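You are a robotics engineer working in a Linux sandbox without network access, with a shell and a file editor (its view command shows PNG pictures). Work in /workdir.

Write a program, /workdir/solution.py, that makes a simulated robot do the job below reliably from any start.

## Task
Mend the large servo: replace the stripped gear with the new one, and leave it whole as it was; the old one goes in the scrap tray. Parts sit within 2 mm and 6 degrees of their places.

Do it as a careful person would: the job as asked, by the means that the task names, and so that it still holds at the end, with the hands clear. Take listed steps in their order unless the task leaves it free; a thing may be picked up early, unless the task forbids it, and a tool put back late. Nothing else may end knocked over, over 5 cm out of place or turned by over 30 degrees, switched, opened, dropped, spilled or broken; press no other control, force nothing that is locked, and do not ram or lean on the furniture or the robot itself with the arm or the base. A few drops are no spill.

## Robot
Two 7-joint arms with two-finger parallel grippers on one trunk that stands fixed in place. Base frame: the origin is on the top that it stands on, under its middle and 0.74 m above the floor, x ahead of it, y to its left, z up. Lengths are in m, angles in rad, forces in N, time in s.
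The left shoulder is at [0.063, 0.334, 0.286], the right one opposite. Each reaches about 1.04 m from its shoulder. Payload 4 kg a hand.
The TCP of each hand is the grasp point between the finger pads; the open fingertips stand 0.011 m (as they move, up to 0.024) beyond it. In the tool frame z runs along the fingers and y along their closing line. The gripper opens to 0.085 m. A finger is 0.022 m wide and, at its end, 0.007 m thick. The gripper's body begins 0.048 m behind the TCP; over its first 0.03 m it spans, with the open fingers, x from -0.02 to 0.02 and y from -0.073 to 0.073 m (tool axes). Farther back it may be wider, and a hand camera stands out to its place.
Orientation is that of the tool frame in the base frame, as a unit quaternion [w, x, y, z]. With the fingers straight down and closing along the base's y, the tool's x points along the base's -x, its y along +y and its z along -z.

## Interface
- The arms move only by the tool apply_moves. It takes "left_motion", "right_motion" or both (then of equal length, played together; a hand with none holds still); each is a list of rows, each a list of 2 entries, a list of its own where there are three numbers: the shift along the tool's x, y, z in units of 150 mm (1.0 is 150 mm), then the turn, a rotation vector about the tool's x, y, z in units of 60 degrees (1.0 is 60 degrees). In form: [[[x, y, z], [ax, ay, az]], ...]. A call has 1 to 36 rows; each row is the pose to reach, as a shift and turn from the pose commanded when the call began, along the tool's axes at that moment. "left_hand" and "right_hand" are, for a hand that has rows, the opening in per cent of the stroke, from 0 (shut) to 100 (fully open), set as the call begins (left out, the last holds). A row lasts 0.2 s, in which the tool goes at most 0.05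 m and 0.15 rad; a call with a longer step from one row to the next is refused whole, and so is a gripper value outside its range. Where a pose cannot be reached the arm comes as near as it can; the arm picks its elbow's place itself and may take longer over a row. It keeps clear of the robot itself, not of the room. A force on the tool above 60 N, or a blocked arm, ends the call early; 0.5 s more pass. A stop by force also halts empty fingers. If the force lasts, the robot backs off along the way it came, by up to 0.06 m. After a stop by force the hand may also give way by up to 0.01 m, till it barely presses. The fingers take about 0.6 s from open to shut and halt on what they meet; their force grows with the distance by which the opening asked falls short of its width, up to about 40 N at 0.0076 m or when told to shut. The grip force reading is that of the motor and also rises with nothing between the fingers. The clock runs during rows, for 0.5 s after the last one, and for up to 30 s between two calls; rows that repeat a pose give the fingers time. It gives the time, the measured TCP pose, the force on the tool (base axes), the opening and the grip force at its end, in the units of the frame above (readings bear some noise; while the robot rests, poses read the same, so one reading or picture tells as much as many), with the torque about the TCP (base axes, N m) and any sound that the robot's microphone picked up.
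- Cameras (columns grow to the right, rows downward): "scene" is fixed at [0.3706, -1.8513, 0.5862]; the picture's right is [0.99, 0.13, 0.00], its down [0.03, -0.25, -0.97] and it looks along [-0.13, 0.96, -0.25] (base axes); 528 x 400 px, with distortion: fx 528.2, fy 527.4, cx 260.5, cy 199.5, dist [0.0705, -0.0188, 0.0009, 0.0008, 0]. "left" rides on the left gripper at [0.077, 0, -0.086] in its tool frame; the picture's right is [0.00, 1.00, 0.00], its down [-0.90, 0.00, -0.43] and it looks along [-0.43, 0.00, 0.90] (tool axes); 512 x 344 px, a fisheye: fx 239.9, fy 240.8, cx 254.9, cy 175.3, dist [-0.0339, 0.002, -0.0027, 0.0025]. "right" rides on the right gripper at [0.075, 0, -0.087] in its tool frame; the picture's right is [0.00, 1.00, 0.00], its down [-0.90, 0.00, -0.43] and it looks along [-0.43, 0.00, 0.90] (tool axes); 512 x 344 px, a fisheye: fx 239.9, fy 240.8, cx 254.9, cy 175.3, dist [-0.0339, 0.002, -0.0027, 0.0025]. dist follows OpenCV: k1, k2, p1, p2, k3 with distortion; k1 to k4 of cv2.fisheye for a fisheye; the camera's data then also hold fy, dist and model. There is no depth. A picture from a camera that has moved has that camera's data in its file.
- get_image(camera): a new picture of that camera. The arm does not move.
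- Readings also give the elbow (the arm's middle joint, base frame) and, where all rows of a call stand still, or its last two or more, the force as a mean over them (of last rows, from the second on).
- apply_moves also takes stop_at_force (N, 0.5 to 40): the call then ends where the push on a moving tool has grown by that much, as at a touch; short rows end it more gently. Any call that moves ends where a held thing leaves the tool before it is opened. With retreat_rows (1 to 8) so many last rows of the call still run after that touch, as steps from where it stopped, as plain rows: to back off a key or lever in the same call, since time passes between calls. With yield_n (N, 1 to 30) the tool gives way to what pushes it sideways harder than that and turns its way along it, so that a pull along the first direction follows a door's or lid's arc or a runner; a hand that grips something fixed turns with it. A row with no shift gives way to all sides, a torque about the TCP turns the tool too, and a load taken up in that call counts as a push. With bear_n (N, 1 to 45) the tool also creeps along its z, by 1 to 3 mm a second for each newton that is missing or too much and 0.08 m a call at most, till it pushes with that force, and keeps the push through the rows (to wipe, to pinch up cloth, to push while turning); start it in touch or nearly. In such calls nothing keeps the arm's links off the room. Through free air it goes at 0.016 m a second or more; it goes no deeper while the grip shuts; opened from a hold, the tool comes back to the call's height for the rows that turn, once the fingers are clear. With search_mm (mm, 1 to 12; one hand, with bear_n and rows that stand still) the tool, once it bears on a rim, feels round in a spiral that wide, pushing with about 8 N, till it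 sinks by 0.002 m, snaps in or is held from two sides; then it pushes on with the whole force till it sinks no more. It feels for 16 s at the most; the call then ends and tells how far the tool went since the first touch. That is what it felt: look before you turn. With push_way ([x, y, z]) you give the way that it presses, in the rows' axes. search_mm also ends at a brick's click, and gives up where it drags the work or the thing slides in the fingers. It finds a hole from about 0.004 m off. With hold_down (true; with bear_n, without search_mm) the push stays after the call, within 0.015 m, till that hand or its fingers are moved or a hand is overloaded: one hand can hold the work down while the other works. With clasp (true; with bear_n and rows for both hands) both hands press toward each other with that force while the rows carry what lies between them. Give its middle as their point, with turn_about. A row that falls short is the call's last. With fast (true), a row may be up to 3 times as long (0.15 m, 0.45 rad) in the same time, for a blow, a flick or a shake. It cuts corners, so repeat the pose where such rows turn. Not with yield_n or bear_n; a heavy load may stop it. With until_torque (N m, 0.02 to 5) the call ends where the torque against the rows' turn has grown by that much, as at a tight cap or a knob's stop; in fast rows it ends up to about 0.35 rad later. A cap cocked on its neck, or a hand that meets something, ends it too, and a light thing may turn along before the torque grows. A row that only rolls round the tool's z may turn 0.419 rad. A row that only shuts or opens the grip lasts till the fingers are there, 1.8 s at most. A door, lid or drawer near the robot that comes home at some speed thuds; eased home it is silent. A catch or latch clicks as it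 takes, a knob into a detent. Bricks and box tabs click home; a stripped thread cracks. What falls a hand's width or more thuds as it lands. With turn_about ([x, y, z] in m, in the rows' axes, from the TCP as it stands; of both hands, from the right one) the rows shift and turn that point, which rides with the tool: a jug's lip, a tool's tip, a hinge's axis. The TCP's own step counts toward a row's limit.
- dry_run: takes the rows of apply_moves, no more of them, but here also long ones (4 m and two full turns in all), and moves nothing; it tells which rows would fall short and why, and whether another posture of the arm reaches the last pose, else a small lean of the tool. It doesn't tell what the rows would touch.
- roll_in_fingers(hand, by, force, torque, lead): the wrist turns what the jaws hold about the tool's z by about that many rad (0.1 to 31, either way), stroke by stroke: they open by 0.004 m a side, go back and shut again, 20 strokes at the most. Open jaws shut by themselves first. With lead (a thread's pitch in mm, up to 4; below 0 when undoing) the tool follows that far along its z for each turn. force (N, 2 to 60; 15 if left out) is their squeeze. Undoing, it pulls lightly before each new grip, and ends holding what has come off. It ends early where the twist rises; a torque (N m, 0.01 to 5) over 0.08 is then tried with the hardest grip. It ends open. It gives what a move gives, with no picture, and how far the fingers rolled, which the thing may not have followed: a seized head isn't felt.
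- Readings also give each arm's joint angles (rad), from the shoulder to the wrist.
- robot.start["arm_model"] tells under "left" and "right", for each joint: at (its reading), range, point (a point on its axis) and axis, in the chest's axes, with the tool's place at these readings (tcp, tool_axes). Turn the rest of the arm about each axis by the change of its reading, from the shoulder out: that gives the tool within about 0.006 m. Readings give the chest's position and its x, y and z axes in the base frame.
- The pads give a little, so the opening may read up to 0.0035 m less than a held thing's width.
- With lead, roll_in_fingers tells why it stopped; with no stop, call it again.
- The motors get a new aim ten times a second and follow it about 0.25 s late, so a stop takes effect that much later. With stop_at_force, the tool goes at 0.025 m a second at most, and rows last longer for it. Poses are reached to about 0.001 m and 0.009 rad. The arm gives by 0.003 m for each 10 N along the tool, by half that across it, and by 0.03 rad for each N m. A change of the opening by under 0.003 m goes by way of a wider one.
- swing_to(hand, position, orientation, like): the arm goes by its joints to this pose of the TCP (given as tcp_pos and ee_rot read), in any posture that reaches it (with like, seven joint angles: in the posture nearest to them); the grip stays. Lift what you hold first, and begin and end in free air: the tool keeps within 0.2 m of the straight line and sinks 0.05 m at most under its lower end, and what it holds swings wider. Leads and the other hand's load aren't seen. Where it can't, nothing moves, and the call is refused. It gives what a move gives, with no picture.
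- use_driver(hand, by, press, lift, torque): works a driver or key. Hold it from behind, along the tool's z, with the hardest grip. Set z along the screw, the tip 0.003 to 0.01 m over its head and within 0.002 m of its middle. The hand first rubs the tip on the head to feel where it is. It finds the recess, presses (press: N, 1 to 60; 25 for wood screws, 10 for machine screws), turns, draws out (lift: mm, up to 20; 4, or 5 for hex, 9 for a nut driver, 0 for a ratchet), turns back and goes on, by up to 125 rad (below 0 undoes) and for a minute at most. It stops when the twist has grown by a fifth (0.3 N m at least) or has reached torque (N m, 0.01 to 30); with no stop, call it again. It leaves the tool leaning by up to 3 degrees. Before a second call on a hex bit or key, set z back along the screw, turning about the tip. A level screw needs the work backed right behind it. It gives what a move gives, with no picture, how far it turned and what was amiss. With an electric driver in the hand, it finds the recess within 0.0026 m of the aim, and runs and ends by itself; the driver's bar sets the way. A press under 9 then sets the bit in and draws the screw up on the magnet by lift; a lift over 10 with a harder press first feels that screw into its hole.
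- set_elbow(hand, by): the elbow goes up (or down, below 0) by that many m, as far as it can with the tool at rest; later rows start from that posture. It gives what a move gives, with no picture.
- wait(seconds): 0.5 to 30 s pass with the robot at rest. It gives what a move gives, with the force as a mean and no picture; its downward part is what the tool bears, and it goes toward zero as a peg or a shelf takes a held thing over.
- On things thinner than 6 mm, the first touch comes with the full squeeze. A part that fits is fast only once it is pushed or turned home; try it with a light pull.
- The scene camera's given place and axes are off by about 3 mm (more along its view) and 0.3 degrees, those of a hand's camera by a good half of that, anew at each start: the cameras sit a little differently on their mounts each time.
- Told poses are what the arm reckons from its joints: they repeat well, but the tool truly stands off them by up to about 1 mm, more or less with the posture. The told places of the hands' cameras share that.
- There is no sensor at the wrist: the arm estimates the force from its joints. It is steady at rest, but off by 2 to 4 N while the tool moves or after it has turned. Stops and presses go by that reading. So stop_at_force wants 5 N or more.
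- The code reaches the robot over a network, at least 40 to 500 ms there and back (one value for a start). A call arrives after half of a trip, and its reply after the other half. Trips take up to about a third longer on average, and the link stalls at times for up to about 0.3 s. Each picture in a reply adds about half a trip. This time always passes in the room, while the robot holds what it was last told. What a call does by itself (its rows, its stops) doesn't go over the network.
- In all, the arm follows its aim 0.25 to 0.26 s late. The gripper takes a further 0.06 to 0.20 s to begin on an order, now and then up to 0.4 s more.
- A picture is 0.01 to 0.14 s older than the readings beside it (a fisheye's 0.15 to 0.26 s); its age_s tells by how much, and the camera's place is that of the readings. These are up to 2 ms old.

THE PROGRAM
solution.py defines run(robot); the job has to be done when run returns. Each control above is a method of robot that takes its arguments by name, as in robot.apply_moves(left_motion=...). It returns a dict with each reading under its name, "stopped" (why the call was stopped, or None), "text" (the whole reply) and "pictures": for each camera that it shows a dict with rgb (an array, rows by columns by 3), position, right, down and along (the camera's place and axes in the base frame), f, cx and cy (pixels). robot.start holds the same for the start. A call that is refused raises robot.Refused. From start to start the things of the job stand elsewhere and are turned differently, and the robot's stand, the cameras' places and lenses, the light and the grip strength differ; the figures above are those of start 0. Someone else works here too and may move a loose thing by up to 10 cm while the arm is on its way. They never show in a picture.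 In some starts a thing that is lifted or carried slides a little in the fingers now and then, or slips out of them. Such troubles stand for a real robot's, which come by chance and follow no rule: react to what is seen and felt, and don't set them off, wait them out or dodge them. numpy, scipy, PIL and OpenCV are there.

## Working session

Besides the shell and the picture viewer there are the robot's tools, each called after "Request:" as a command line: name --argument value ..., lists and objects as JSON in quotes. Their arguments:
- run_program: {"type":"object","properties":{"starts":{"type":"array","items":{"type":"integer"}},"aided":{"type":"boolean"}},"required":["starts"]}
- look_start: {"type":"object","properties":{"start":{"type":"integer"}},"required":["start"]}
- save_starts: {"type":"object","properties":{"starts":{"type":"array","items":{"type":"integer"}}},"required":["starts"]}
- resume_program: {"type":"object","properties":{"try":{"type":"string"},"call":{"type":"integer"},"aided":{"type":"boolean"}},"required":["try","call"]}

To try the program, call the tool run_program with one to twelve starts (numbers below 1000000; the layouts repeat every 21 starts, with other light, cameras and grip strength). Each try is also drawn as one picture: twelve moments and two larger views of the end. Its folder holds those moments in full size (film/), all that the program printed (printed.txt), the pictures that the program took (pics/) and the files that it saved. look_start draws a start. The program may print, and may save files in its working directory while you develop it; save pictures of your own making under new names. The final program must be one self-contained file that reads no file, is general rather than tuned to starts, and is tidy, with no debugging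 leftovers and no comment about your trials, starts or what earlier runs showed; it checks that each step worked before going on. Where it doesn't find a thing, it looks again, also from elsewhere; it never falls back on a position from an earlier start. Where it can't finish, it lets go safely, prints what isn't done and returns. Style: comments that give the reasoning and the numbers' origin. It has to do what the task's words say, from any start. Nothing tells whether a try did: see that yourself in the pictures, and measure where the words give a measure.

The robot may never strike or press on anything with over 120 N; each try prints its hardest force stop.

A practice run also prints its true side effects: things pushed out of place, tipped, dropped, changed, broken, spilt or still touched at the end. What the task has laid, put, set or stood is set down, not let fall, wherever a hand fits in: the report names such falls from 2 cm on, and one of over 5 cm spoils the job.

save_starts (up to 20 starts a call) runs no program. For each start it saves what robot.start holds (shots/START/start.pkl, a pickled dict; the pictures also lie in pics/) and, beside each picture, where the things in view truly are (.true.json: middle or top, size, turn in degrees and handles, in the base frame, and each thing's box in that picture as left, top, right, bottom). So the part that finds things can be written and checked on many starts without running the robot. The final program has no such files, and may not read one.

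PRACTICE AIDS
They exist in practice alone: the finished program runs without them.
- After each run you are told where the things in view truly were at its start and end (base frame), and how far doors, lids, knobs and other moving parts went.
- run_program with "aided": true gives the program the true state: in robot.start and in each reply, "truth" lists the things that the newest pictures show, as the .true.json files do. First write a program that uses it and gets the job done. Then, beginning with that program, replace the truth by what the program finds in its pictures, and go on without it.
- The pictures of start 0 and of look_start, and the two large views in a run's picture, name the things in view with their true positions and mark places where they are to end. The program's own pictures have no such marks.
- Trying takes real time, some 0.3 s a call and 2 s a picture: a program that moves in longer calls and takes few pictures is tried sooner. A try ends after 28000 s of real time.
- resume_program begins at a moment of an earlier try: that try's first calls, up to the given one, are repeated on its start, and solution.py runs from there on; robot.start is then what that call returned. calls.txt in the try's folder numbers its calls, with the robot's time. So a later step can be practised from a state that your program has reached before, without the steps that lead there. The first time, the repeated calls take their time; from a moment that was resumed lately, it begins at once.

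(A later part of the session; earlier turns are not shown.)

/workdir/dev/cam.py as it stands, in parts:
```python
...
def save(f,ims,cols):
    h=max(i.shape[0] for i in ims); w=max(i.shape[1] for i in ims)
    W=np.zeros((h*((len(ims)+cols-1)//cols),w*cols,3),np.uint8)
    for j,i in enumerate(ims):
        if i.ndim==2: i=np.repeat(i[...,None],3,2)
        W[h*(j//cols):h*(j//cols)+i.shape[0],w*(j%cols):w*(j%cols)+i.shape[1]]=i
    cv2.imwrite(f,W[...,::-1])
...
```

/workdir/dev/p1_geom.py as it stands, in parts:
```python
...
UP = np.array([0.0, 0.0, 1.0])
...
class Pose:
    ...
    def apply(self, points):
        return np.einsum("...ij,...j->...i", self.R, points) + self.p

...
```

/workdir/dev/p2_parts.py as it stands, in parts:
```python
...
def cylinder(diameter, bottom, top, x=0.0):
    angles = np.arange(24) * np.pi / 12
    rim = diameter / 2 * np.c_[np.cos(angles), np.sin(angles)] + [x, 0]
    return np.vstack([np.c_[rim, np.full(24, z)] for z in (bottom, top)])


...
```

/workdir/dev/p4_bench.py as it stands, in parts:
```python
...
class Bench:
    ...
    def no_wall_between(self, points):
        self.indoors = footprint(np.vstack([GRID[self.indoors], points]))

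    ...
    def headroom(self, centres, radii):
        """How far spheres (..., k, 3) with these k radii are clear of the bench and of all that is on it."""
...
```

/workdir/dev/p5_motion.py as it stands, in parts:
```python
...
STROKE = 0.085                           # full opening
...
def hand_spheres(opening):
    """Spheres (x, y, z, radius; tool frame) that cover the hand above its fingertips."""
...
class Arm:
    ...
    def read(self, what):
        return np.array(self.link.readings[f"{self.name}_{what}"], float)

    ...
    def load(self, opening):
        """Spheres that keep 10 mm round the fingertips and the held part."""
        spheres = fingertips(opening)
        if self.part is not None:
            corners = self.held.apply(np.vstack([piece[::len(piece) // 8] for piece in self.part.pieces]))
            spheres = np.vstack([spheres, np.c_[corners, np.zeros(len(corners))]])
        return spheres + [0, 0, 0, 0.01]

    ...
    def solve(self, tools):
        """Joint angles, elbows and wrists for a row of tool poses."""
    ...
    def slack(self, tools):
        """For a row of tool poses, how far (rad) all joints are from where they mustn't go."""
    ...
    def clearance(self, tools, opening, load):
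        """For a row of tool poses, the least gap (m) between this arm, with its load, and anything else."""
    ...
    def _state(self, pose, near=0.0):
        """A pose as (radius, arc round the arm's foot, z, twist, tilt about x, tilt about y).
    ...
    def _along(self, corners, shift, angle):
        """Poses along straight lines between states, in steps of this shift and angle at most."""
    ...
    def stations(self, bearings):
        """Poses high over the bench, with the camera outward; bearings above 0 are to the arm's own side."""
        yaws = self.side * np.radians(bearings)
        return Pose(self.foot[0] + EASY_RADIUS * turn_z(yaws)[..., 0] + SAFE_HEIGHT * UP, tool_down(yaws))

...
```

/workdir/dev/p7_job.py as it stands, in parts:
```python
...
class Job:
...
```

Request:
run_program --starts '[2113,2134,2155,2100,2101,2102,2103,2104,2111,2112,2117,2118]'

```text
start 2113: the program ran to its end; ended at 313 s after 181 calls; force stops 0; side effects: none; picture: runs/025_start2113/film.png
truly, at the start (base frame, m): new gear middle [0.045, 0.107, 0.008], turned 153.0 degrees; gear cover middle [0.177, 0.03, 0.062], turned -90.0 degrees; drive wheel middle [0.177, 0.014, 0.086], turned -90.0 degrees; scrap top [0.167, -0.166, 0.004], turned -88.0 degrees; leaflet middle [0.468, 0.121, 0.133], turned -73.0 degrees; trackball ball middle [0.321, -0.179, 0.025], turned 170.0 degrees; small dish middle [0.321, -0.179, 0.011], turned -93.0 degrees; position card middle [0.466, -0.435, 0.124], turned -90.0 degrees; scrap tray middle [0.167, -0.166, 0.012], turned -88.0 degrees; small dish middle [0.227, 0.42, 0.011], turned -90.0 degrees
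truly, at the end (base frame, m): gear cover middle [0.177, 0.03, 0.062], turned -91.0 degrees; drive wheel middle [0.177, 0.014, 0.086], turned -91.0 degrees; stripped gear middle [0.166, -0.167, 0.012], turned -120.0 degrees; scrap top [0.167, -0.166, 0.004], turned -88.0 degrees; position card middle [0.466, -0.435, 0.124], turned -90.0 degrees; puzzle piece middle [0.217, 0.615, 0.009], turned -88.0 degrees; puzzle piece middle [0.077, 0.615, 0.009], turned -93.0 degrees; puzzle piece middle [0.217, 0.518, 0.009], turned 179.0 degrees; puzzle piece middle [0.077, 0.518, 0.009], turned -1.0 degrees; trackball ball middle [0.321, -0.179, 0.025], turned 170.0 degrees; small dish middle [0.321, -0.179, 0.011], turned -93.0 degrees; puzzle piece middle [0.077, 0.421, 0.009], turned -177.0 degrees; small dish middle [0.227, 0.42, 0.011], turned -90.0 degrees
The servo is mended, and the stripped gear lies in the scrap tray.

start 2134: the program ran to its end; ended at 361 s after 235 calls; force stops 0; side effects: none; picture: runs/025_start2134/film.png
truly, at the start (base frame, m): new gear middle [0.045, 0.107, 0.008], turned 153.0 degrees; gear cover middle [0.177, 0.03, 0.062], turned -90.0 degrees; drive wheel middle [0.177, 0.014, 0.086], turned -90.0 degrees; scrap top [0.167, -0.166, 0.004], turned -88.0 degrees; leaflet middle [0.468, 0.121, 0.133], turned -73.0 degrees; trackball ball middle [0.321, -0.179, 0.025], turned 170.0 degrees; small dish middle [0.321, -0.179, 0.011], turned -93.0 degrees; position card middle [0.466, -0.435, 0.124], turned -90.0 degrees; scrap tray middle [0.167, -0.166, 0.012], turned -88.0 degrees; small dish middle [0.227, 0.42, 0.011], turned -90.0 degrees
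truly, at the end (base frame, m): gear cover middle [0.177, 0.03, 0.062], turned -90.0 degrees; drive wheel middle [0.177, 0.014, 0.086], turned -89.0 degrees; stripped gear middle [0.166, -0.166, 0.012], turned -120.0 degrees; scrap top [0.167, -0.166, 0.004], turned -88.0 degrees; position card middle [0.466, -0.435, 0.124], turned -90.0 degrees; puzzle piece middle [0.217, 0.615, 0.009], turned -88.0 degrees; puzzle piece middle [0.077, 0.615, 0.009], turned -93.0 degrees; puzzle piece middle [0.217, 0.518, 0.009], turned 179.0 degrees; puzzle piece middle [0.077, 0.518, 0.009], turned -1.0 degrees; puzzle piece middle [0.077, 0.421, 0.009], turned -177.0 degrees; small dish middle [0.227, 0.42, 0.011], turned -90.0 degrees; trackball ball middle [0.321, -0.179, 0.025], turned 170.0 degrees
Trying again: the fingers shut to 0.0 mm, which isn't the output gear.
The servo is mended, and the stripped gear lies in the scrap tray.

start 2155: the program ran to its end; ended at 338 s after 179 calls; force stops 0; side effects: none; picture: runs/025_start2155/film.png
truly, at the start (base frame, m): new gear middle [0.045, 0.107, 0.008], turned 153.0 degrees; gear cover middle [0.177, 0.03, 0.062], turned -90.0 degrees; drive wheel middle [0.177, 0.014, 0.086], turned -90.0 degrees; scrap top [0.167, -0.166, 0.004], turned -88.0 degrees; leaflet middle [0.468, 0.121, 0.133], turned -73.0 degrees; trackball ball middle [0.321, -0.179, 0.025], turned 170.0 degrees; small dish middle [0.321, -0.179, 0.011], turned -93.0 degrees; position card middle [0.466, -0.435, 0.124], turned -90.0 degrees; small dish middle [0.227, 0.42, 0.011], turned -90.0 degrees; scrap tray middle [0.167, -0.166, 0.012], turned -88.0 degrees
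truly, at the end (base frame, m): gear cover middle [0.177, 0.03, 0.062], turned -90.0 degrees; drive wheel middle [0.177, 0.014, 0.086], turned -90.0 degrees; stripped gear middle [0.168, -0.164, 0.012], turned -120.0 degrees; scrap top [0.167, -0.166, 0.004], turned -88.0 degrees; position card middle [0.466, -0.435, 0.124], turned -90.0 degrees; puzzle piece middle [0.217, 0.615, 0.009], turned -88.0 degrees; puzzle piece middle [0.077, 0.615, 0.009], turned -93.0 degrees; puzzle piece middle [0.217, 0.518, 0.009], turned 179.0 degrees; puzzle piece middle [0.077, 0.518, 0.009], turned -1.0 degrees; puzzle piece middle [0.077, 0.421, 0.009], turned -177.0 degrees; small dish middle [0.227, 0.42, 0.011], turned -90.0 degrees; trackball ball middle [0.321, -0.179, 0.025], turned 170.0 degrees
The servo is mended, and the stripped gear lies in the scrap tray.

start 2100: the program ran to its end; ended at 402 s after 212 calls; force stops 0; side effects: none; picture: runs/025_start2100/film.png
truly, at the start (base frame, m): new gear middle [0.071, -0.227, 0.012], turned 65.0 degrees; gear cover middle [0.123, -0.23, 0.062], turned 90.0 degrees; drive wheel middle [0.123, -0.214, 0.086], turned 90.0 degrees; scrap top [0.262, -0.112, 0.004], turned 114.0 degrees; puzzle piece middle [0.223, -0.621, 0.009], turned 3.0 degrees; gear holder middle [0.214, -0.41, 0.011], turned 84.0 degrees; puzzle piece middle [0.223, -0.718, 0.009], turned 179.0 degrees; scrap tray middle [0.262, -0.112, 0.012], turned 114.0 degrees
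truly, at the end (base frame, m): gear cover middle [0.123, -0.23, 0.062], turned 90.0 degrees; drive wheel middle [0.123, -0.214, 0.086], turned 90.0 degrees; stripped gear middle [0.263, -0.112, 0.012], turned 60.0 degrees; scrap top [0.262, -0.112, 0.004], turned 114.0 degrees; puzzle piece middle [0.223, -0.718, 0.009], turned 179.0 degrees; puzzle piece middle [0.083, -0.718, 0.009], turned -1.0 degrees; puzzle piece middle [0.223, -0.621, 0.009], turned 3.0 degrees; small dish middle [0.073, -0.62, 0.011], turned 90.0 degrees; puzzle piece middle [0.223, -0.815, 0.009], turned 87.0 degrees; puzzle piece middle [0.083, -0.815, 0.009], turned 92.0 degrees; gear holder middle [0.214, -0.41, 0.011], turned 84.0 degrees
The servo is mended, and the stripped gear lies in the scrap tray.

start 2101: the program ran to its end; ended at 302 s after 185 calls; force stops 0; side effects: none; picture: runs/025_start2101/film.png
truly, at the start (base frame, m): new gear middle [0.161, 0.321, 0.008], turned 45.0 degrees; gear cover middle [0.177, 0.03, 0.062], turned -90.0 degrees; drive wheel middle [0.177, 0.014, 0.086], turned -90.0 degrees; scrap top [0.275, -0.013, 0.004], turned 92.0 degrees; leaflet middle [0.504, 0.001, 0.133], turned -94.0 degrees; scrap tray middle [0.275, -0.013, 0.012], turned 92.0 degrees; small dish middle [0.227, 0.42, 0.011], turned -90.0 degrees; trackball ball middle [0.238, -0.247, 0.025], turned 179.0 degrees; puzzle piece middle [0.217, 0.518, 0.009], turned 179.0 degrees; small dish middle [0.238, -0.247, 0.011], turned -84.0 degrees; puzzle piece middle [0.217, 0.615, 0.009], turned -88.0 degrees; gear holder middle [0.121, 0.147, 0.011], turned -121.0 degrees
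truly, at the end (base frame, m): new gear middle [0.177, 0.033, 0.06], turned -30.0 degrees; gear cover middle [0.177, 0.03, 0.062], turned -90.0 degrees; drive wheel middle [0.177, 0.014, 0.086], turned -90.0 degrees; stripped gear middle [0.275, -0.013, 0.012], turned -119.0 degrees; scrap top [0.275, -0.013, 0.004], turned 92.0 degrees; position card middle [0.466, -0.435, 0.124], turned -90.0 degrees; puzzle piece middle [0.217, 0.615, 0.009], turned -88.0 degrees; puzzle piece middle [0.077, 0.615, 0.009], turned -93.0 degrees; puzzle piece middle [0.217, 0.518, 0.009], turned 179.0 degrees; puzzle piece middle [0.077, 0.518, 0.009], turned -1.0 degrees; puzzle piece middle [0.077, 0.421, 0.009], turned -177.0 degrees; small dish middle [0.227, 0.42, 0.011], turned -90.0 degrees; trackball ball middle [0.238, -0.247, 0.025], turned 179.0 degrees; small dish middle [0.238, -0.247, 0.011], turned -84.0 degrees
The servo is mended, and the stripped gear lies in the scrap tray.

start 2102: the program ran to its end; ended at 319 s after 188 calls; force stops 0; side effects: none; picture: runs/025_start2102/film.png
truly, at the start (base frame, m): new gear middle [0.266, 0.554, 0.008], turned -84.0 degrees; gear cover middle [0.173, 0.52, 0.062], turned 90.0 degrees; drive wheel middle [0.173, 0.536, 0.086], turned 90.0 degrees; scrap top [0.093, 0.598, 0.004], turned 62.0 degrees; puzzle piece middle [0.273, 0.129, 0.009], turned 3.0 degrees; puzzle piece middle [0.273, 0.032, 0.009], turned 179.0 degrees; puzzle piece middle [0.273, -0.065, 0.009], turned 87.0 degrees; puzzle piece middle [0.133, 0.032, 0.009], turned -1.0 degrees; gear holder middle [0.22, 0.323, 0.011], turned 117.0 degrees; small dish middle [0.123, 0.13, 0.011], turned 90.0 degrees; scrap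 tray middle [0.093, 0.598, 0.012], turned 62.0 degrees; puzzle piece middle [0.133, -0.065, 0.009], turned 92.0 degrees
truly, at the end (base frame, m): gear cover middle [0.173, 0.52, 0.062], turned 90.0 degrees; drive wheel middle [0.173, 0.535, 0.086], turned 90.0 degrees; stripped gear middle [0.094, 0.599, 0.012], turned 120.0 degrees; scrap top [0.093, 0.598, 0.004], turned 62.0 degrees; trackball ball middle [0.099, 0.749, 0.025], turned 16.0 degrees; small dish middle [0.099, 0.749, 0.011], turned 113.0 degrees; scrap tray middle [0.093, 0.598, 0.012], turned 62.0 degrees; leaflet middle [-0.119, 0.442, 0.133], turned 84.0 degrees; puzzle piece middle [0.273, -0.065, 0.009], turned 87.0 degrees
The servo is mended, and the stripped gear lies in the scrap tray.

start 2103: the program ran to its end; ended at 303 s after 190 calls; force stops 0; side effects: none; picture: runs/025_start2103/film.png
truly, at the start (base frame, m): new gear middle [0.119, 0.22, 0.02], turned -101.0 degrees; gear cover middle [0.177, 0.03, 0.062], turned -90.0 degrees; drive wheel middle [0.177, 0.014, 0.086], turned -90.0 degrees; scrap top [0.067, -0.151, 0.004], turned -92.0 degrees; leaflet middle [0.461, 0.106, 0.133], turned -91.0 degrees; trackball ball middle [0.246, -0.151, 0.025], turned 167.0 degrees; small dish middle [0.246, -0.151, 0.011], turned -96.0 degrees; small dish middle [0.227, 0.42, 0.011], turned -90.0 degrees
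truly, at the end (base frame, m): new gear middle [0.177, 0.033, 0.06], turned -10.0 degrees; gear cover middle [0.177, 0.03, 0.062], turned -90.0 degrees; drive wheel middle [0.177, 0.014, 0.086], turned -91.0 degrees; stripped gear middle [0.068, -0.15, 0.012], turned -120.0 degrees; scrap top [0.067, -0.151, 0.004], turned -92.0 degrees; position card middle [0.466, -0.435, 0.124], turned -90.0 degrees; puzzle piece middle [0.217, 0.615, 0.009], turned -88.0 degrees; puzzle piece middle [0.077, 0.615, 0.009], turned -93.0 degrees; puzzle piece middle [0.217, 0.518, 0.009], turned 179.0 degrees; puzzle piece middle [0.077, 0.518, 0.009], turned -1.0 degrees; puzzle piece middle [0.077, 0.421, 0.009], turned -177.0 degrees; small dish middle [0.227, 0.42, 0.011], turned -90.0 degrees
The servo is mended, and the stripped gear lies in the scrap tray.

start 2104: the program ran to its end; ended at 324 s after 185 calls; force stops 0; side effects: none; picture: runs/025_start2104/film.png
truly, at the start (base frame, m): new gear middle [0.258, -0.01, 0.008], turned 113.0 degrees; gear cover middle [0.177, 0.03, 0.062], turned -90.0 degrees; drive wheel middle [0.177, 0.014, 0.086], turned -90.0 degrees; scrap top [0.198, -0.187, 0.004], turned -79.0 degrees; leaflet middle [0.499, 0.025, 0.133], turned -90.0 degrees; trackball ball middle [0.327, -0.087, 0.025], turned 179.0 degrees; position card middle [0.466, -0.435, 0.124], turned -90.0 degrees; small dish middle [0.327, -0.087, 0.011], turned -84.0 degrees; scrap tray middle [0.198, -0.187, 0.012], turned -79.0 degrees
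truly, at the end (base frame, m): new gear middle [0.177, 0.033, 0.06], turned 129.0 degrees; gear cover middle [0.177, 0.03, 0.062], turned -90.0 degrees; drive wheel middle [0.177, 0.015, 0.086], turned -90.0 degrees; stripped gear middle [0.198, -0.187, 0.012], turned -150.0 degrees; scrap top [0.198, -0.187, 0.004], turned -79.0 degrees; position card middle [0.466, -0.435, 0.124], turned -90.0 degrees; puzzle piece middle [0.217, 0.615, 0.009], turned -88.0 degrees; puzzle piece middle [0.077, 0.615, 0.009], turned -93.0 degrees; puzzle piece middle [0.217, 0.518, 0.009], turned 179.0 degrees; puzzle piece middle [0.077, 0.518, 0.009], turned -1.0 degrees; puzzle piece middle [0.077, 0.421, 0.009], turned -177.0 degrees; small dish middle [0.227, 0.42, 0.011], turned -90.0 degrees
The servo is mended, and the stripped gear lies in the scrap tray.

start 2111: the program ran to its end; ended at 345 s after 205 calls; force stops 0; side effects: none; picture: runs/025_start2111/film.png
truly, at the start (base frame, m): new gear middle [0.124, 0.007, 0.011], turned 0.0 degrees; gear cover middle [0.177, 0.03, 0.062], turned -90.0 degrees; drive wheel middle [0.177, 0.014, 0.086], turned -90.0 degrees; scrap top [0.274, 0.076, 0.004], turned -76.0 degrees; leaflet middle [0.449, 0.009, 0.133], turned -89.0 degrees; trackball ball middle [0.24, -0.149, 0.025], turned -177.0 degrees; small dish middle [0.24, -0.149, 0.011], turned -80.0 degrees; scrap tray middle [0.274, 0.076, 0.012], turned -76.0 degrees; position card middle [0.466, -0.435, 0.124], turned -90.0 degrees; small dish middle [0.227, 0.42, 0.011], turned -90.0 degrees
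truly, at the end (base frame, m): gear cover middle [0.177, 0.03, 0.062], turned -90.0 degrees; drive wheel middle [0.177, 0.014, 0.086], turned -90.0 degrees; stripped gear middle [0.274, 0.076, 0.012], turned -90.0 degrees; scrap top [0.274, 0.076, 0.004], turned -76.0 degrees; position card middle [0.466, -0.435, 0.124], turned -90.0 degrees; puzzle piece middle [0.217, 0.615, 0.009], turned -88.0 degrees; puzzle piece middle [0.077, 0.615, 0.009], turned -93.0 degrees; puzzle piece middle [0.217, 0.518, 0.009], turned 179.0 degrees; puzzle piece middle [0.077, 0.518, 0.009], turned -1.0 degrees; puzzle piece middle [0.077, 0.421, 0.009], turned -177.0 degrees; small dish middle [0.227, 0.42, 0.011], turned -90.0 degrees
The servo is mended, and the stripped gear lies in the scrap tray.

start 2112: the program ran to its end; ended at 9 s after 4 calls; force stops 0; side effects: none; picture: runs/025_start2112/film.png
truly, at the start (base frame, m): new gear middle [0.056, 0.134, 0.014], turned 162.0 degrees; gear cover middle [0.127, 0.08, 0.062], turned -90.0 degrees; drive wheel middle [0.127, 0.064, 0.086], turned -90.0 degrees; scrap top [0.144, -0.131, 0.004], turned -71.0 degrees; leaflet middle [0.366, 0.165, 0.133], turned -82.0 degrees; trackball ball middle [0.261, -0.119, 0.025], turned 173.0 degrees; small dish middle [0.261, -0.119, 0.011], turned -91.0 degrees; small dish middle [0.177, 0.47, 0.011], turned -90.0 degrees; puzzle piece middle [0.167, 0.568, 0.009], turned 179.0 degrees; scrap tray middle [0.144, -0.131, 0.012], turned -71.0 degrees
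truly, at the end (base frame, m): new gear middle [0.056, 0.134, 0.014], turned 162.0 degrees; gear cover middle [0.127, 0.08, 0.062], turned -90.0 degrees; drive wheel middle [0.127, 0.064, 0.086], turned -90.0 degrees; scrap top [0.144, -0.131, 0.004], turned -71.0 degrees; position card middle [0.416, -0.385, 0.124], turned -90.0 degrees; leaflet middle [0.366, 0.165, 0.133], turned -82.0 degrees; small dish middle [0.177, 0.47, 0.011], turned -90.0 degrees; trackball ball middle [0.261, -0.119, 0.025], turned 173.0 degrees; small dish middle [0.261, -0.119, 0.011], turned -91.0 degrees; puzzle piece middle [0.167, 0.568, 0.009], turned 179.0 degrees
Trying again: the left arm finds no way out.
Trying again: the left arm finds no way out.
Trying again: the left arm finds no way out.
Trying again: the left arm finds no way out.
Trying again: the left arm finds no way out.
Trying again: the left arm finds no way out.
Trying again: the left arm finds no way out.
Trying again: the left arm finds no way out.
Trying again: the left arm finds no way out.
Trying again: the left arm finds no way out.
Trying again: the left arm finds no way out.
Trying again: the left arm finds no way out.
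Trying again: the left arm finds no way out.
Trying again: the left arm finds no way out.
Trying again: the left arm finds no way out.
Trying again: the left arm finds no way out.
Trying again: the left arm finds no way out.
Trying again: the left arm finds no way out.
Trying again: the left arm finds no way out.
Trying again: the left arm finds no way out.
Trying again: the left arm finds no way out.
Trying again: the left arm finds no way out.
Trying again: the left arm finds no way out.
Trying again: the left arm finds no way out.
Not done: finding the servo (the left arm finds no way out).
Not done: measuring the servo's place.
Not done: finding the tray and the new gear.
Not done: taking off the drive wheel.
Not done: taking off the gear cover.
Not done: taking off the output gear.
Not done: putting the stripped gear in the tray.
Not done: fitting the new gear.
Not done: fitting the output gear.
Not done: fitting the gear cover.
Not done: fitting the drive wheel.
Not done: pressing all home.
Not done: looking the servo over.
Not done: putting the stripped gear in the tray.
Not done: taking the hands away (the left arm finds no way out).

start 2117: the program ran to its end; ended at 335 s after 197 calls; force stops 0; side effects: none; picture: runs/025_start2117/film.png
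truly, at the start (base frame, m): new gear middle [0.094, 0.258, 0.008], turned -14.0 degrees; gear cover middle [0.177, 0.03, 0.062], turned -90.0 degrees; drive wheel middle [0.177, 0.014, 0.086], turned -90.0 degrees; scrap top [0.279, -0.059, 0.004], turned -91.0 degrees; leaflet middle [0.452, 0.073, 0.133], turned -88.0 degrees; scrap tray middle [0.279, -0.059, 0.012], turned -91.0 degrees; small dish middle [0.227, 0.42, 0.011], turned -90.0 degrees; puzzle piece middle [0.217, 0.518, 0.009], turned 179.0 degrees; trackball ball middle [0.267, -0.24, 0.025], turned 178.0 degrees; small dish middle [0.267, -0.24, 0.011], turned -85.0 degrees; puzzle piece middle [0.217, 0.615, 0.009], turned -88.0 degrees
truly, at the end (base frame, m): gear cover middle [0.177, 0.03, 0.062], turned -91.0 degrees; drive wheel middle [0.177, 0.014, 0.086], turned -90.0 degrees; stripped gear middle [0.279, -0.06, 0.012], turned -120.0 degrees; scrap top [0.279, -0.059, 0.004], turned -91.0 degrees; position card middle [0.466, -0.435, 0.124], turned -90.0 degrees; puzzle piece middle [0.217, 0.615, 0.009], turned -88.0 degrees; puzzle piece middle [0.077, 0.615, 0.009], turned -93.0 degrees; puzzle piece middle [0.217, 0.518, 0.009], turned 179.0 degrees; puzzle piece middle [0.077, 0.518, 0.009], turned -1.0 degrees; puzzle piece middle [0.077, 0.421, 0.009], turned -177.0 degrees; small dish middle [0.227, 0.42, 0.011], turned -90.0 degrees; trackball ball middle [0.267, -0.24, 0.025], turned 178.0 degrees; small dish middle [0.267, -0.24, 0.011], turned -85.0 degrees
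The servo is mended, and the stripped gear lies in the scrap tray.

start 2118: the program ran to its end; ended at 412 s after 195 calls; force stops 0; side effects: none; picture: runs/025_start2118/film.png
truly, at the start (base frame, m): new gear middle [0.223, 0.136, 0.02], turned 96.0 degrees; gear cover middle [0.177, 0.03, 0.062], turned -90.0 degrees; drive wheel middle [0.177, 0.014, 0.086], turned -90.0 degrees; scrap top [0.077, -0.162, 0.004], turned -83.0 degrees; leaflet middle [0.49, 0.097, 0.133], turned -88.0 degrees; trackball ball middle [0.205, -0.116, 0.025], turned 163.0 degrees; small dish middle [0.205, -0.116, 0.011], turned -100.0 degrees; gear holder middle [0.221, 0.185, 0.011], turned -57.0 degrees; small dish middle [0.227, 0.42, 0.011], turned -90.0 degrees
truly, at the end (base frame, m): new gear middle [0.177, 0.033, 0.06], turned -158.0 degrees; gear cover middle [0.177, 0.03, 0.062], turned -90.0 degrees; drive wheel middle [0.177, 0.015, 0.086], turned -90.0 degrees; stripped gear middle [0.075, -0.142, 0.012], turned -119.0 degrees; scrap top [0.077, -0.162, 0.004], turned -83.0 degrees; position card middle [0.466, -0.435, 0.124], turned -90.0 degrees; puzzle piece middle [0.217, 0.615, 0.009], turned -88.0 degrees; puzzle piece middle [0.077, 0.615, 0.009], turned -93.0 degrees; puzzle piece middle [0.217, 0.518, 0.009], turned 179.0 degrees; puzzle piece middle [0.077, 0.518, 0.009], turned -1.0 degrees; puzzle piece middle [0.077, 0.421, 0.009], turned -177.0 degrees; small dish middle [0.227, 0.42, 0.011], turned -90.0 degrees
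The servo is mended, and the stripped gear lies in the scrap tray.
```

Request:
save_starts --starts '[2112]'

```text
shots/2112: start.pkl, pics/000_scene.true.json, pics/000_right.true.json, pics/000_left.true.json
```

```bash
cd /workdir && cat runs/025_start2112/calls.txt; ls runs/025_start2112/pics; for f in runs/025_start2112/pics/*.json; do echo $f; cut -c1-200 $f; echo; done; python3 -c "
from PIL import Image, ImageDraw
import glob
fs=sorted(glob.glob('runs/025_start2112/pics/*.png'))+sorted(glob.glob('runs/025_start2112/film/*.png'))[-1:]
W=Image.new('RGB',(3*528,2*400))
for i,f in enumerate(fs):
    im=Image.open(f).convert('RGB'); ImageDraw.Draw(im).text((5,5),f[-16:],fill='yellow'); W.paste(im,((i%3)*528,(i//3)*400))
W.save('dev/chk_2112.png')
"
```

```text
1 3.8 s apply_moves
2 7.6 s apply_moves
3 7.8 s get_image
4 8.3 s get_image
000_left.json
000_left.png
000_right.json
000_right.png
000_scene.json
000_scene.png
004_left.json
004_left.png
005_right.json
005_right.png
runs/025_start2112/pics/000_left.json
{"position": [0.3247, 0.368, 0.3946], "right": [0.0029, 1.0, -0.0032], "down": [0.9032, -0.0013, 0.4294], "along": [0.4294, -0.0041, -0.9032], "f": 239.9, "cx": 254.9, "cy": 175.3, "fy": 240.8, "dist"

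runs/025_start2112/pics/000_right.json
{"position": [0.2994, 0.0334, 0.428], "right": [0.0016, 1.0, -0.0004], "down": [0.903, -0.0012, 0.4297], "along": [0.4297, -0.0011, -0.903], "f": 239.9, "cx": 254.9, "cy": 175.3, "fy": 240.8, "dist": 

runs/025_start2112/pics/000_scene.json
{"position": [-0.6805, 0.9647, 0.5297], "right": [-0.718, -0.6961, 0.0], "down": [-0.191, 0.197, -0.9616], "along": [0.6694, -0.6904, -0.2744], "f": 528.2, "cx": 260.5, "cy": 199.5, "fy": 527.4, "dist

runs/025_start2112/pics/004_left.json
{"position": [0.3248, 0.368, 0.3945], "right": [0.003, 1.0, -0.0032], "down": [0.9032, -0.0013, 0.4294], "along": [0.4294, -0.0042, -0.9032], "f": 239.9, "cx": 254.9, "cy": 175.3, "fy": 240.8, "dist":

runs/025_start2112/pics/005_right.json
{"position": [0.4958, -0.3302, 0.4068], "right": [0.0, -1.0, -0.0007], "down": [-0.9022, -0.0003, 0.4312], "along": [-0.4312, 0.0006, -0.9022], "f": 239.9, "cx": 254.9, "cy": 175.3, "fy": 240.8, "dist
```

View /workdir/dev/chk_2112.png

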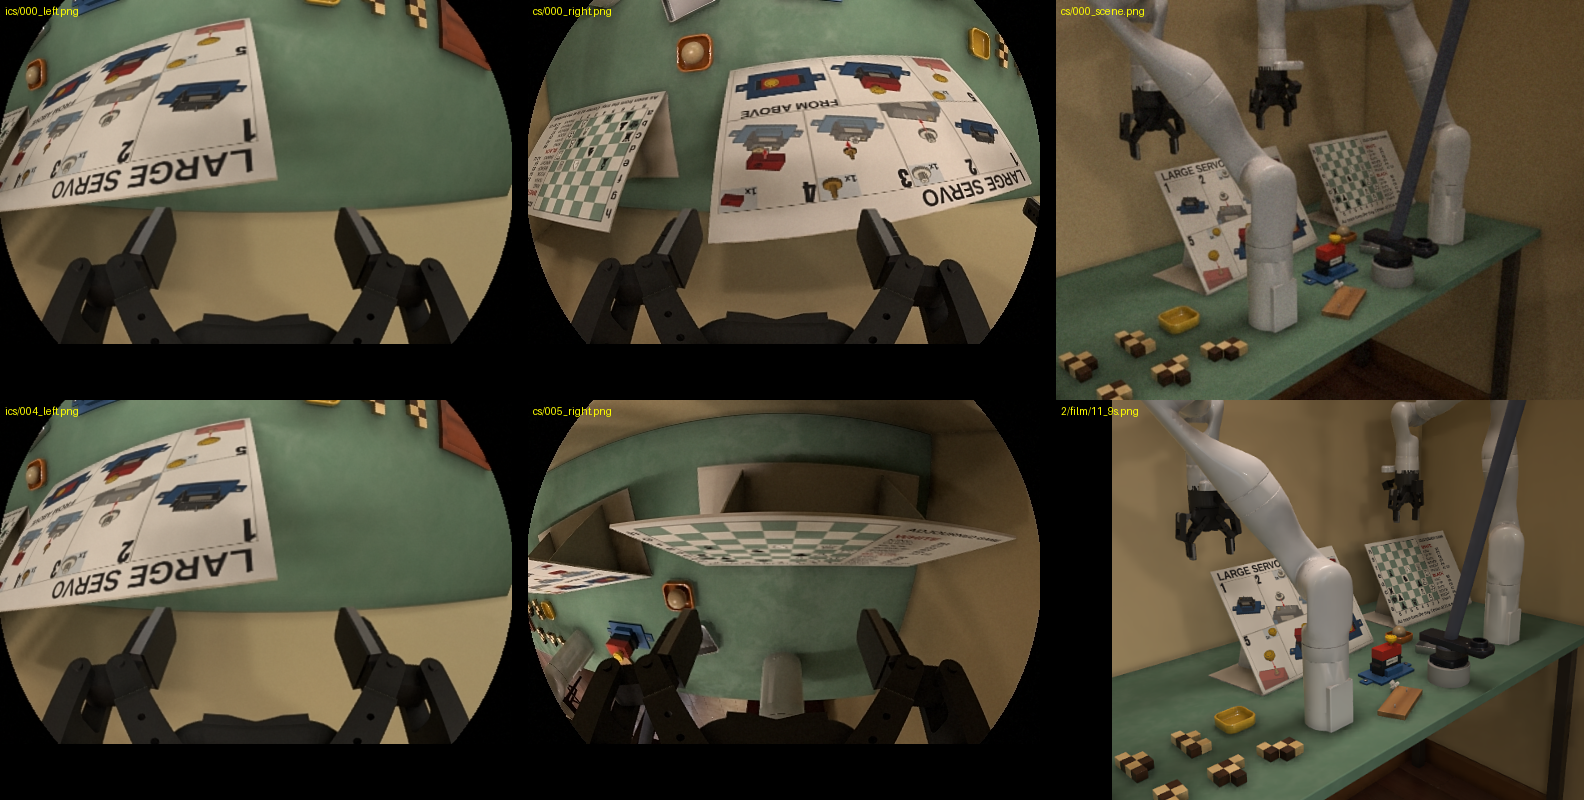

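```bash
cd /workdir && python3 - <<'E'
exec(open('dev/off.py').read())
print(sorted(os.listdir('shots')))
for n in (12,2112):
    S=load(f'shots/{n}/start.pkl')
    for k in('left','right'): print(n,k,S[k+'_tcp_pos'],S[k+'_ee_rot'],S[k+'_joint angles'],S[k+'_elbow'])
class R: start=S; Refused=Exception
J=Job(R); B=J.bench
B.pillars=[0*UP]+[a.foot[0] for a in J.arms]
for a in J.arms:
    B.no_wall_between(a.foot[0]+cylinder(.28,0,0)); B.no_wall_between(a.stations(0).p+cylinder(.24,0,0)); B.no_wall_between(a.pose.p+cylinder(.22,0,0))
A=J.arms[0]; print(A.limits.T); print(A.solve(A.pose[None])[0], A.slack(A.pose[None]))
a,b=A._state(A.pose,-A.side*A.read('joint angles')[6]),A._state(A.stations(0)); print(a,b)
T=A._along([a,b],.012,.12); print(A.slack(T)); print(1000*A.clearance(T,STROKE,A.load(STROKE))); print(A.solve(T)[0][:,6])
sp=np.vstack([hand_spheres(STROKE),A.load(STROKE)]); print(1000*B.headroom(T[:,None].apply(sp[:,:3]),sp[:,3]).min(1))
for d in sorted(os.listdir('shots'),key=int):
    S=load(f'shots/{d}/start.pkl'); print(d,*[np.r_[S[k+'_tcp_pos'],np.array(S[k+'_joint angles'])[[2,4,6]]] for k in('left','right')])
E
```

```text
['0', '1', '10', '11', '12', '13', '14', '15', '16', '17', '18', '19', '2', '20', '21', '2112', '22', '3', '4', '42', '5', '6', '7', '8', '9']
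12 left [0.4494, 0.4748, 0.3584] [0.0, 0.0, 1.0, 0.0] [0.391, 0.351, 1.093, 1.435, -0.311, 1.541, -2.456] [0.202, 0.2812, 0.6791]
12 right [0.3755, 0.0091, 0.3508] [0.0, 0.0, 1.0, 0.0] [0.827, 0.363, 0.014, 1.269, -0.005, 1.511, 2.328] [0.1651, -0.2239, 0.6788]
2112 left [0.3999, 0.3673, 0.3072] [0.0, 0.001, 1.0, -0.002] [1.892, -0.613, 1.374, 1.787, 0.597, 1.504, 2.539] [0.1449, 0.5513, 0.634]
2112 right [0.3746, 0.0333, 0.341] [0.0, 0.001, 1.0, 0.0] [0.862, 0.408, 0.014, 1.23, -0.005, 1.503, 2.292] [0.1728, -0.2072, 0.6718]
[[-3.05 -2.2  -3.05  0.03 -3.05 -2.04 -3.05]
 [ 3.05  2.2   3.05  2.53  3.05  2.04  3.05]]
[[-0.11  0.1   0.    1.76 -0.    1.29 -3.02]] [-0.27]
[ 0.34  0.04  0.31 -3.26 -0.    0.  ] [ 0.36  0.    0.32  0.    0.   -0.  ]
[-0.38 -0.26 -0.14 -0.02  0.06  0.06  0.06  0.07  0.07  0.07  0.07  0.07  0.07  0.07  0.07  0.08  0.08  0.08  0.08  0.08  0.08  0.08  0.08  0.09  0.09  0.09  0.09]
[16.46 16.94 17.42 17.9  18.39 18.88 19.37 19.86 20.35 20.84 21.33 21.81 22.3  22.78 23.24 23.71 24.18 24.65 25.13 25.6  26.08 26.56 27.04 27.52 28.   28.48 28.96]
[ 3.14  3.02  2.9   2.78  2.65  2.53  2.41  2.29  2.17  2.05  1.93  1.81  1.69  1.57  1.45  1.33  1.21  1.09  0.97  0.84  0.72  0.6   0.48  0.36  0.24  0.12 -0.  ]
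[16.46 16.94 17.42 17.9  18.39 18.88 19.37 19.86 20.35 20.84 21.33 21.81 22.3  22.78 23.24 23.71 24.18 24.65 25.13 25.6  26.08 26.56 27.04 27.52 28.   28.48 28.96]
0 [ 0.54 -0.06  0.29  0.01 -0.    2.46] [ 0.41 -0.47  0.27  0.71 -0.16 -2.56]
1 [ 0.49  0.39  0.31  0.9  -0.3  -2.7 ] [ 0.38 -0.    0.36  0.01 -0.01  2.35]
2 [ 0.21  0.78  0.29  0.3  -0.12 -1.77] [ 0.37  0.06  0.29  0.02 -0.01  2.26]
3 [ 0.47  0.27  0.27 -0.77  0.28  2.73] [ 0.44 -0.12  0.32 -0.68  0.24  2.42]
4 [ 0.42  0.19  0.35 -1.11  0.3   2.46] [ 0.4  -0.22  0.36 -1.31  0.33  2.47]
5 [ 0.36  0.11  0.36 -0.43  0.07  2.44] [ 0.43 -0.17  0.27 -0.78  0.26  2.47]
6 [ 0.46 -0.06  0.38  0.01 -0.    2.37] [ 0.4  -0.45  0.35  1.06 -0.14 -2.62]
7 [ 0.51  0.34  0.28  1.1  -0.46 -2.67] [ 0.37 -0.07  0.38 -0.01  0.    2.45]
8 [ 0.42  0.19  0.37 -0.6   0.12  2.65] [ 0.45 -0.1   0.28 -0.55  0.22  2.42]
9 [ 0.41  0.2   0.28 -0.64  0.15  2.64] [ 0.36 -0.09  0.34 -0.32  0.07  2.41]
10 [ 0.41  0.21  0.29 -1.17  0.37  2.42] [ 0.44 -0.13  0.33 -0.69  0.24  2.43]
11 [ 0.54  0.41  0.28  0.58 -0.26 -2.75] [ 0.36 -0.12  0.36 -0.41  0.06  2.45]
12 [ 0.45  0.47  0.36  1.09 -0.31 -2.46] [ 0.38  0.01  0.35  0.01 -0.01  2.33]
13 [ 0.42  0.18  0.3  -0.5   0.13  2.62] [ 0.43 -0.15  0.29 -0.68  0.22  2.48]
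14 [ 0.4   0.23  0.3  -0.41  0.06  2.79] [ 0.5  -0.22  0.28 -1.02  0.47  2.48]
15 [ 0.37 -0.07  0.38  0.   -0.    2.23] [ 0.4  -0.46  0.36  1.12 -0.15 -2.57]
16 [ 0.46  0.29  0.33 -1.11  0.36  2.68] [ 0.43 -0.17  0.27 -0.78  0.27  2.46]
17 [ 0.5   0.38  0.31  0.91 -0.31 -2.71] [ 0.37 -0.03  0.31 -0.12  0.04  2.35]
18 [ 0.47  0.28  0.35 -1.2   0.42  2.61] [ 0.37 -0.08  0.37 -0.27  0.05  2.41]
19 [ 0.5   0.43  0.27  1.18 -0.53 -2.42] [ 0.54 -0.09  0.29 -0.5   0.28  2.48]
20 [ 0.43  0.15  0.33 -0.72  0.22  2.49] [ 0.42 -0.19  0.33 -0.85  0.21  2.54]
21 [ 0.46 -0.03  0.38 -0.01  0.01  2.41] [ 0.38 -0.5   0.32  0.63 -0.08 -2.55]
22 [ 0.41  0.35  0.37 -1.76  0.62  2.48] [ 0.37 -0.06  0.3  -0.19  0.05  2.37]
42 [ 0.46 -0.03  0.38  0.07 -0.04  2.43] [ 0.45 -0.51  0.3   0.7  -0.23 -2.48]
2112 [0.4  0.37 0.31 1.37 0.6  2.54] [ 0.37  0.03  0.34  0.01 -0.01  2.29]
```

```bash
cd /workdir; df -h . | tail -1; du -sh shots/2112; grep -l swing_to runs/*/calls.txt
```

```text
/dev/vda        252G  5.1G   77G   7% /
2.5M	shots/2112
runs/004_start14/calls.txt
runs/005_start14/calls.txt
runs/006_start14/calls.txt
runs/009_start14/calls.txt
```

Request:
save_starts --starts '[4200,4201,4202,4203,4204,4205,4206,4207,4208,4209,4210,4211,4212,4213,4214,4215,4216,4217,4218,4219]'

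```text
shots/4200: start.pkl, pics/000_scene.true.json, pics/000_right.true.json, pics/000_left.true.json
shots/4201: start.pkl, pics/000_scene.true.json, pics/000_right.true.json, pics/000_left.true.json
shots/4202: start.pkl, pics/000_scene.true.json, pics/000_right.true.json, pics/000_left.true.json
shots/4203: start.pkl, pics/000_scene.true.json, pics/000_right.true.json, pics/000_left.true.json
shots/4204: start.pkl, pics/000_scene.true.json, pics/000_right.true.json, pics/000_left.true.json
shots/4205: start.pkl, pics/000_scene.true.json, pics/000_right.true.json, pics/000_left.true.json
shots/4206: start.pkl, pics/000_scene.true.json, pics/000_right.true.json, pics/000_left.true.json
shots/4207: start.pkl, pics/000_scene.true.json, pics/000_right.true.json, pics/000_left.true.json
shots/4208: start.pkl, pics/000_scene.true.json, pics/000_right.true.json, pics/000_left.true.json
shots/4209: start.pkl, pics/000_scene.true.json, pics/000_right.true.json, pics/000_left.true.json
shots/4210: start.pkl, pics/000_scene.true.json, pics/000_right.true.json, pics/000_left.true.json
shots/4211: start.pkl, pics/000_scene.true.json, pics/000_right.true.json, pics/000_left.true.json
shots/4212: start.pkl, pics/000_scene.true.json, pics/000_right.true.json, pics/000_left.true.json
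shots/4213: start.pkl, pics/000_scene.true.json, pics/000_right.true.json, pics/000_left.true.json
shots/4214: start.pkl, pics/000_scene.true.json, pics/000_right.true.json, pics/000_left.true.json
shots/4215: start.pkl, pics/000_scene.true.json, pics/000_right.true.json, pics/000_left.true.json
shots/4216: start.pkl, pics/000_scene.true.json, pics/000_right.true.json, pics/000_left.true.json
shots/4217: start.pkl, pics/000_scene.true.json, pics/000_right.true.json, pics/000_left.true.json
shots/4218: start.pkl, pics/000_scene.true.json, pics/000_right.true.json, pics/000_left.true.json
shots/4219: start.pkl, pics/000_scene.true.json, pics/000_right.true.json, pics/000_left.true.json
```

Request:
save_starts --starts '[4222,4243,4264,4228,4249,4270,4232,4253,4274,4233,4254,4275,4238,4259,4280,4240,4261,4282,4223,4244]'

```text
shots/4222: start.pkl, pics/000_scene.true.json, pics/000_right.true.json, pics/000_left.true.json
shots/4243: start.pkl, pics/000_scene.true.json, pics/000_right.true.json, pics/000_left.true.json
shots/4264: start.pkl, pics/000_scene.true.json, pics/000_right.true.json, pics/000_left.true.json
shots/4228: start.pkl, pics/000_scene.true.json, pics/000_right.true.json, pics/000_left.true.json
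shots/4249: start.pkl, pics/000_scene.true.json, pics/000_right.true.json, pics/000_left.true.json
shots/4270: start.pkl, pics/000_scene.true.json, pics/000_right.true.json, pics/000_left.true.json
shots/4232: start.pkl, pics/000_scene.true.json, pics/000_right.true.json, pics/000_left.true.json
shots/4253: start.pkl, pics/000_scene.true.json, pics/000_right.true.json, pics/000_left.true.json
shots/4274: start.pkl, pics/000_scene.true.json, pics/000_right.true.json, pics/000_left.true.json
shots/4233: start.pkl, pics/000_scene.true.json, pics/000_right.true.json, pics/000_left.true.json
shots/4254: start.pkl, pics/000_scene.true.json, pics/000_right.true.json, pics/000_left.true.json
shots/4275: start.pkl, pics/000_scene.true.json, pics/000_right.true.json, pics/000_left.true.json
shots/4238: start.pkl, pics/000_scene.true.json, pics/000_right.true.json, pics/000_left.true.json
shots/4259: start.pkl, pics/000_scene.true.json, pics/000_right.true.json, pics/000_left.true.json
shots/4280: start.pkl, pics/000_scene.true.json, pics/000_right.true.json, pics/000_left.true.json
shots/4240: start.pkl, pics/000_scene.true.json, pics/000_right.true.json, pics/000_left.true.json
shots/4261: start.pkl, pics/000_scene.true.json, pics/000_right.true.json, pics/000_left.true.json
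shots/4282: start.pkl, pics/000_scene.true.json, pics/000_right.true.json, pics/000_left.true.json
shots/4223: start.pkl, pics/000_scene.true.json, pics/000_right.true.json, pics/000_left.true.json
shots/4244: start.pkl, pics/000_scene.true.json, pics/000_right.true.json, pics/000_left.true.json
```

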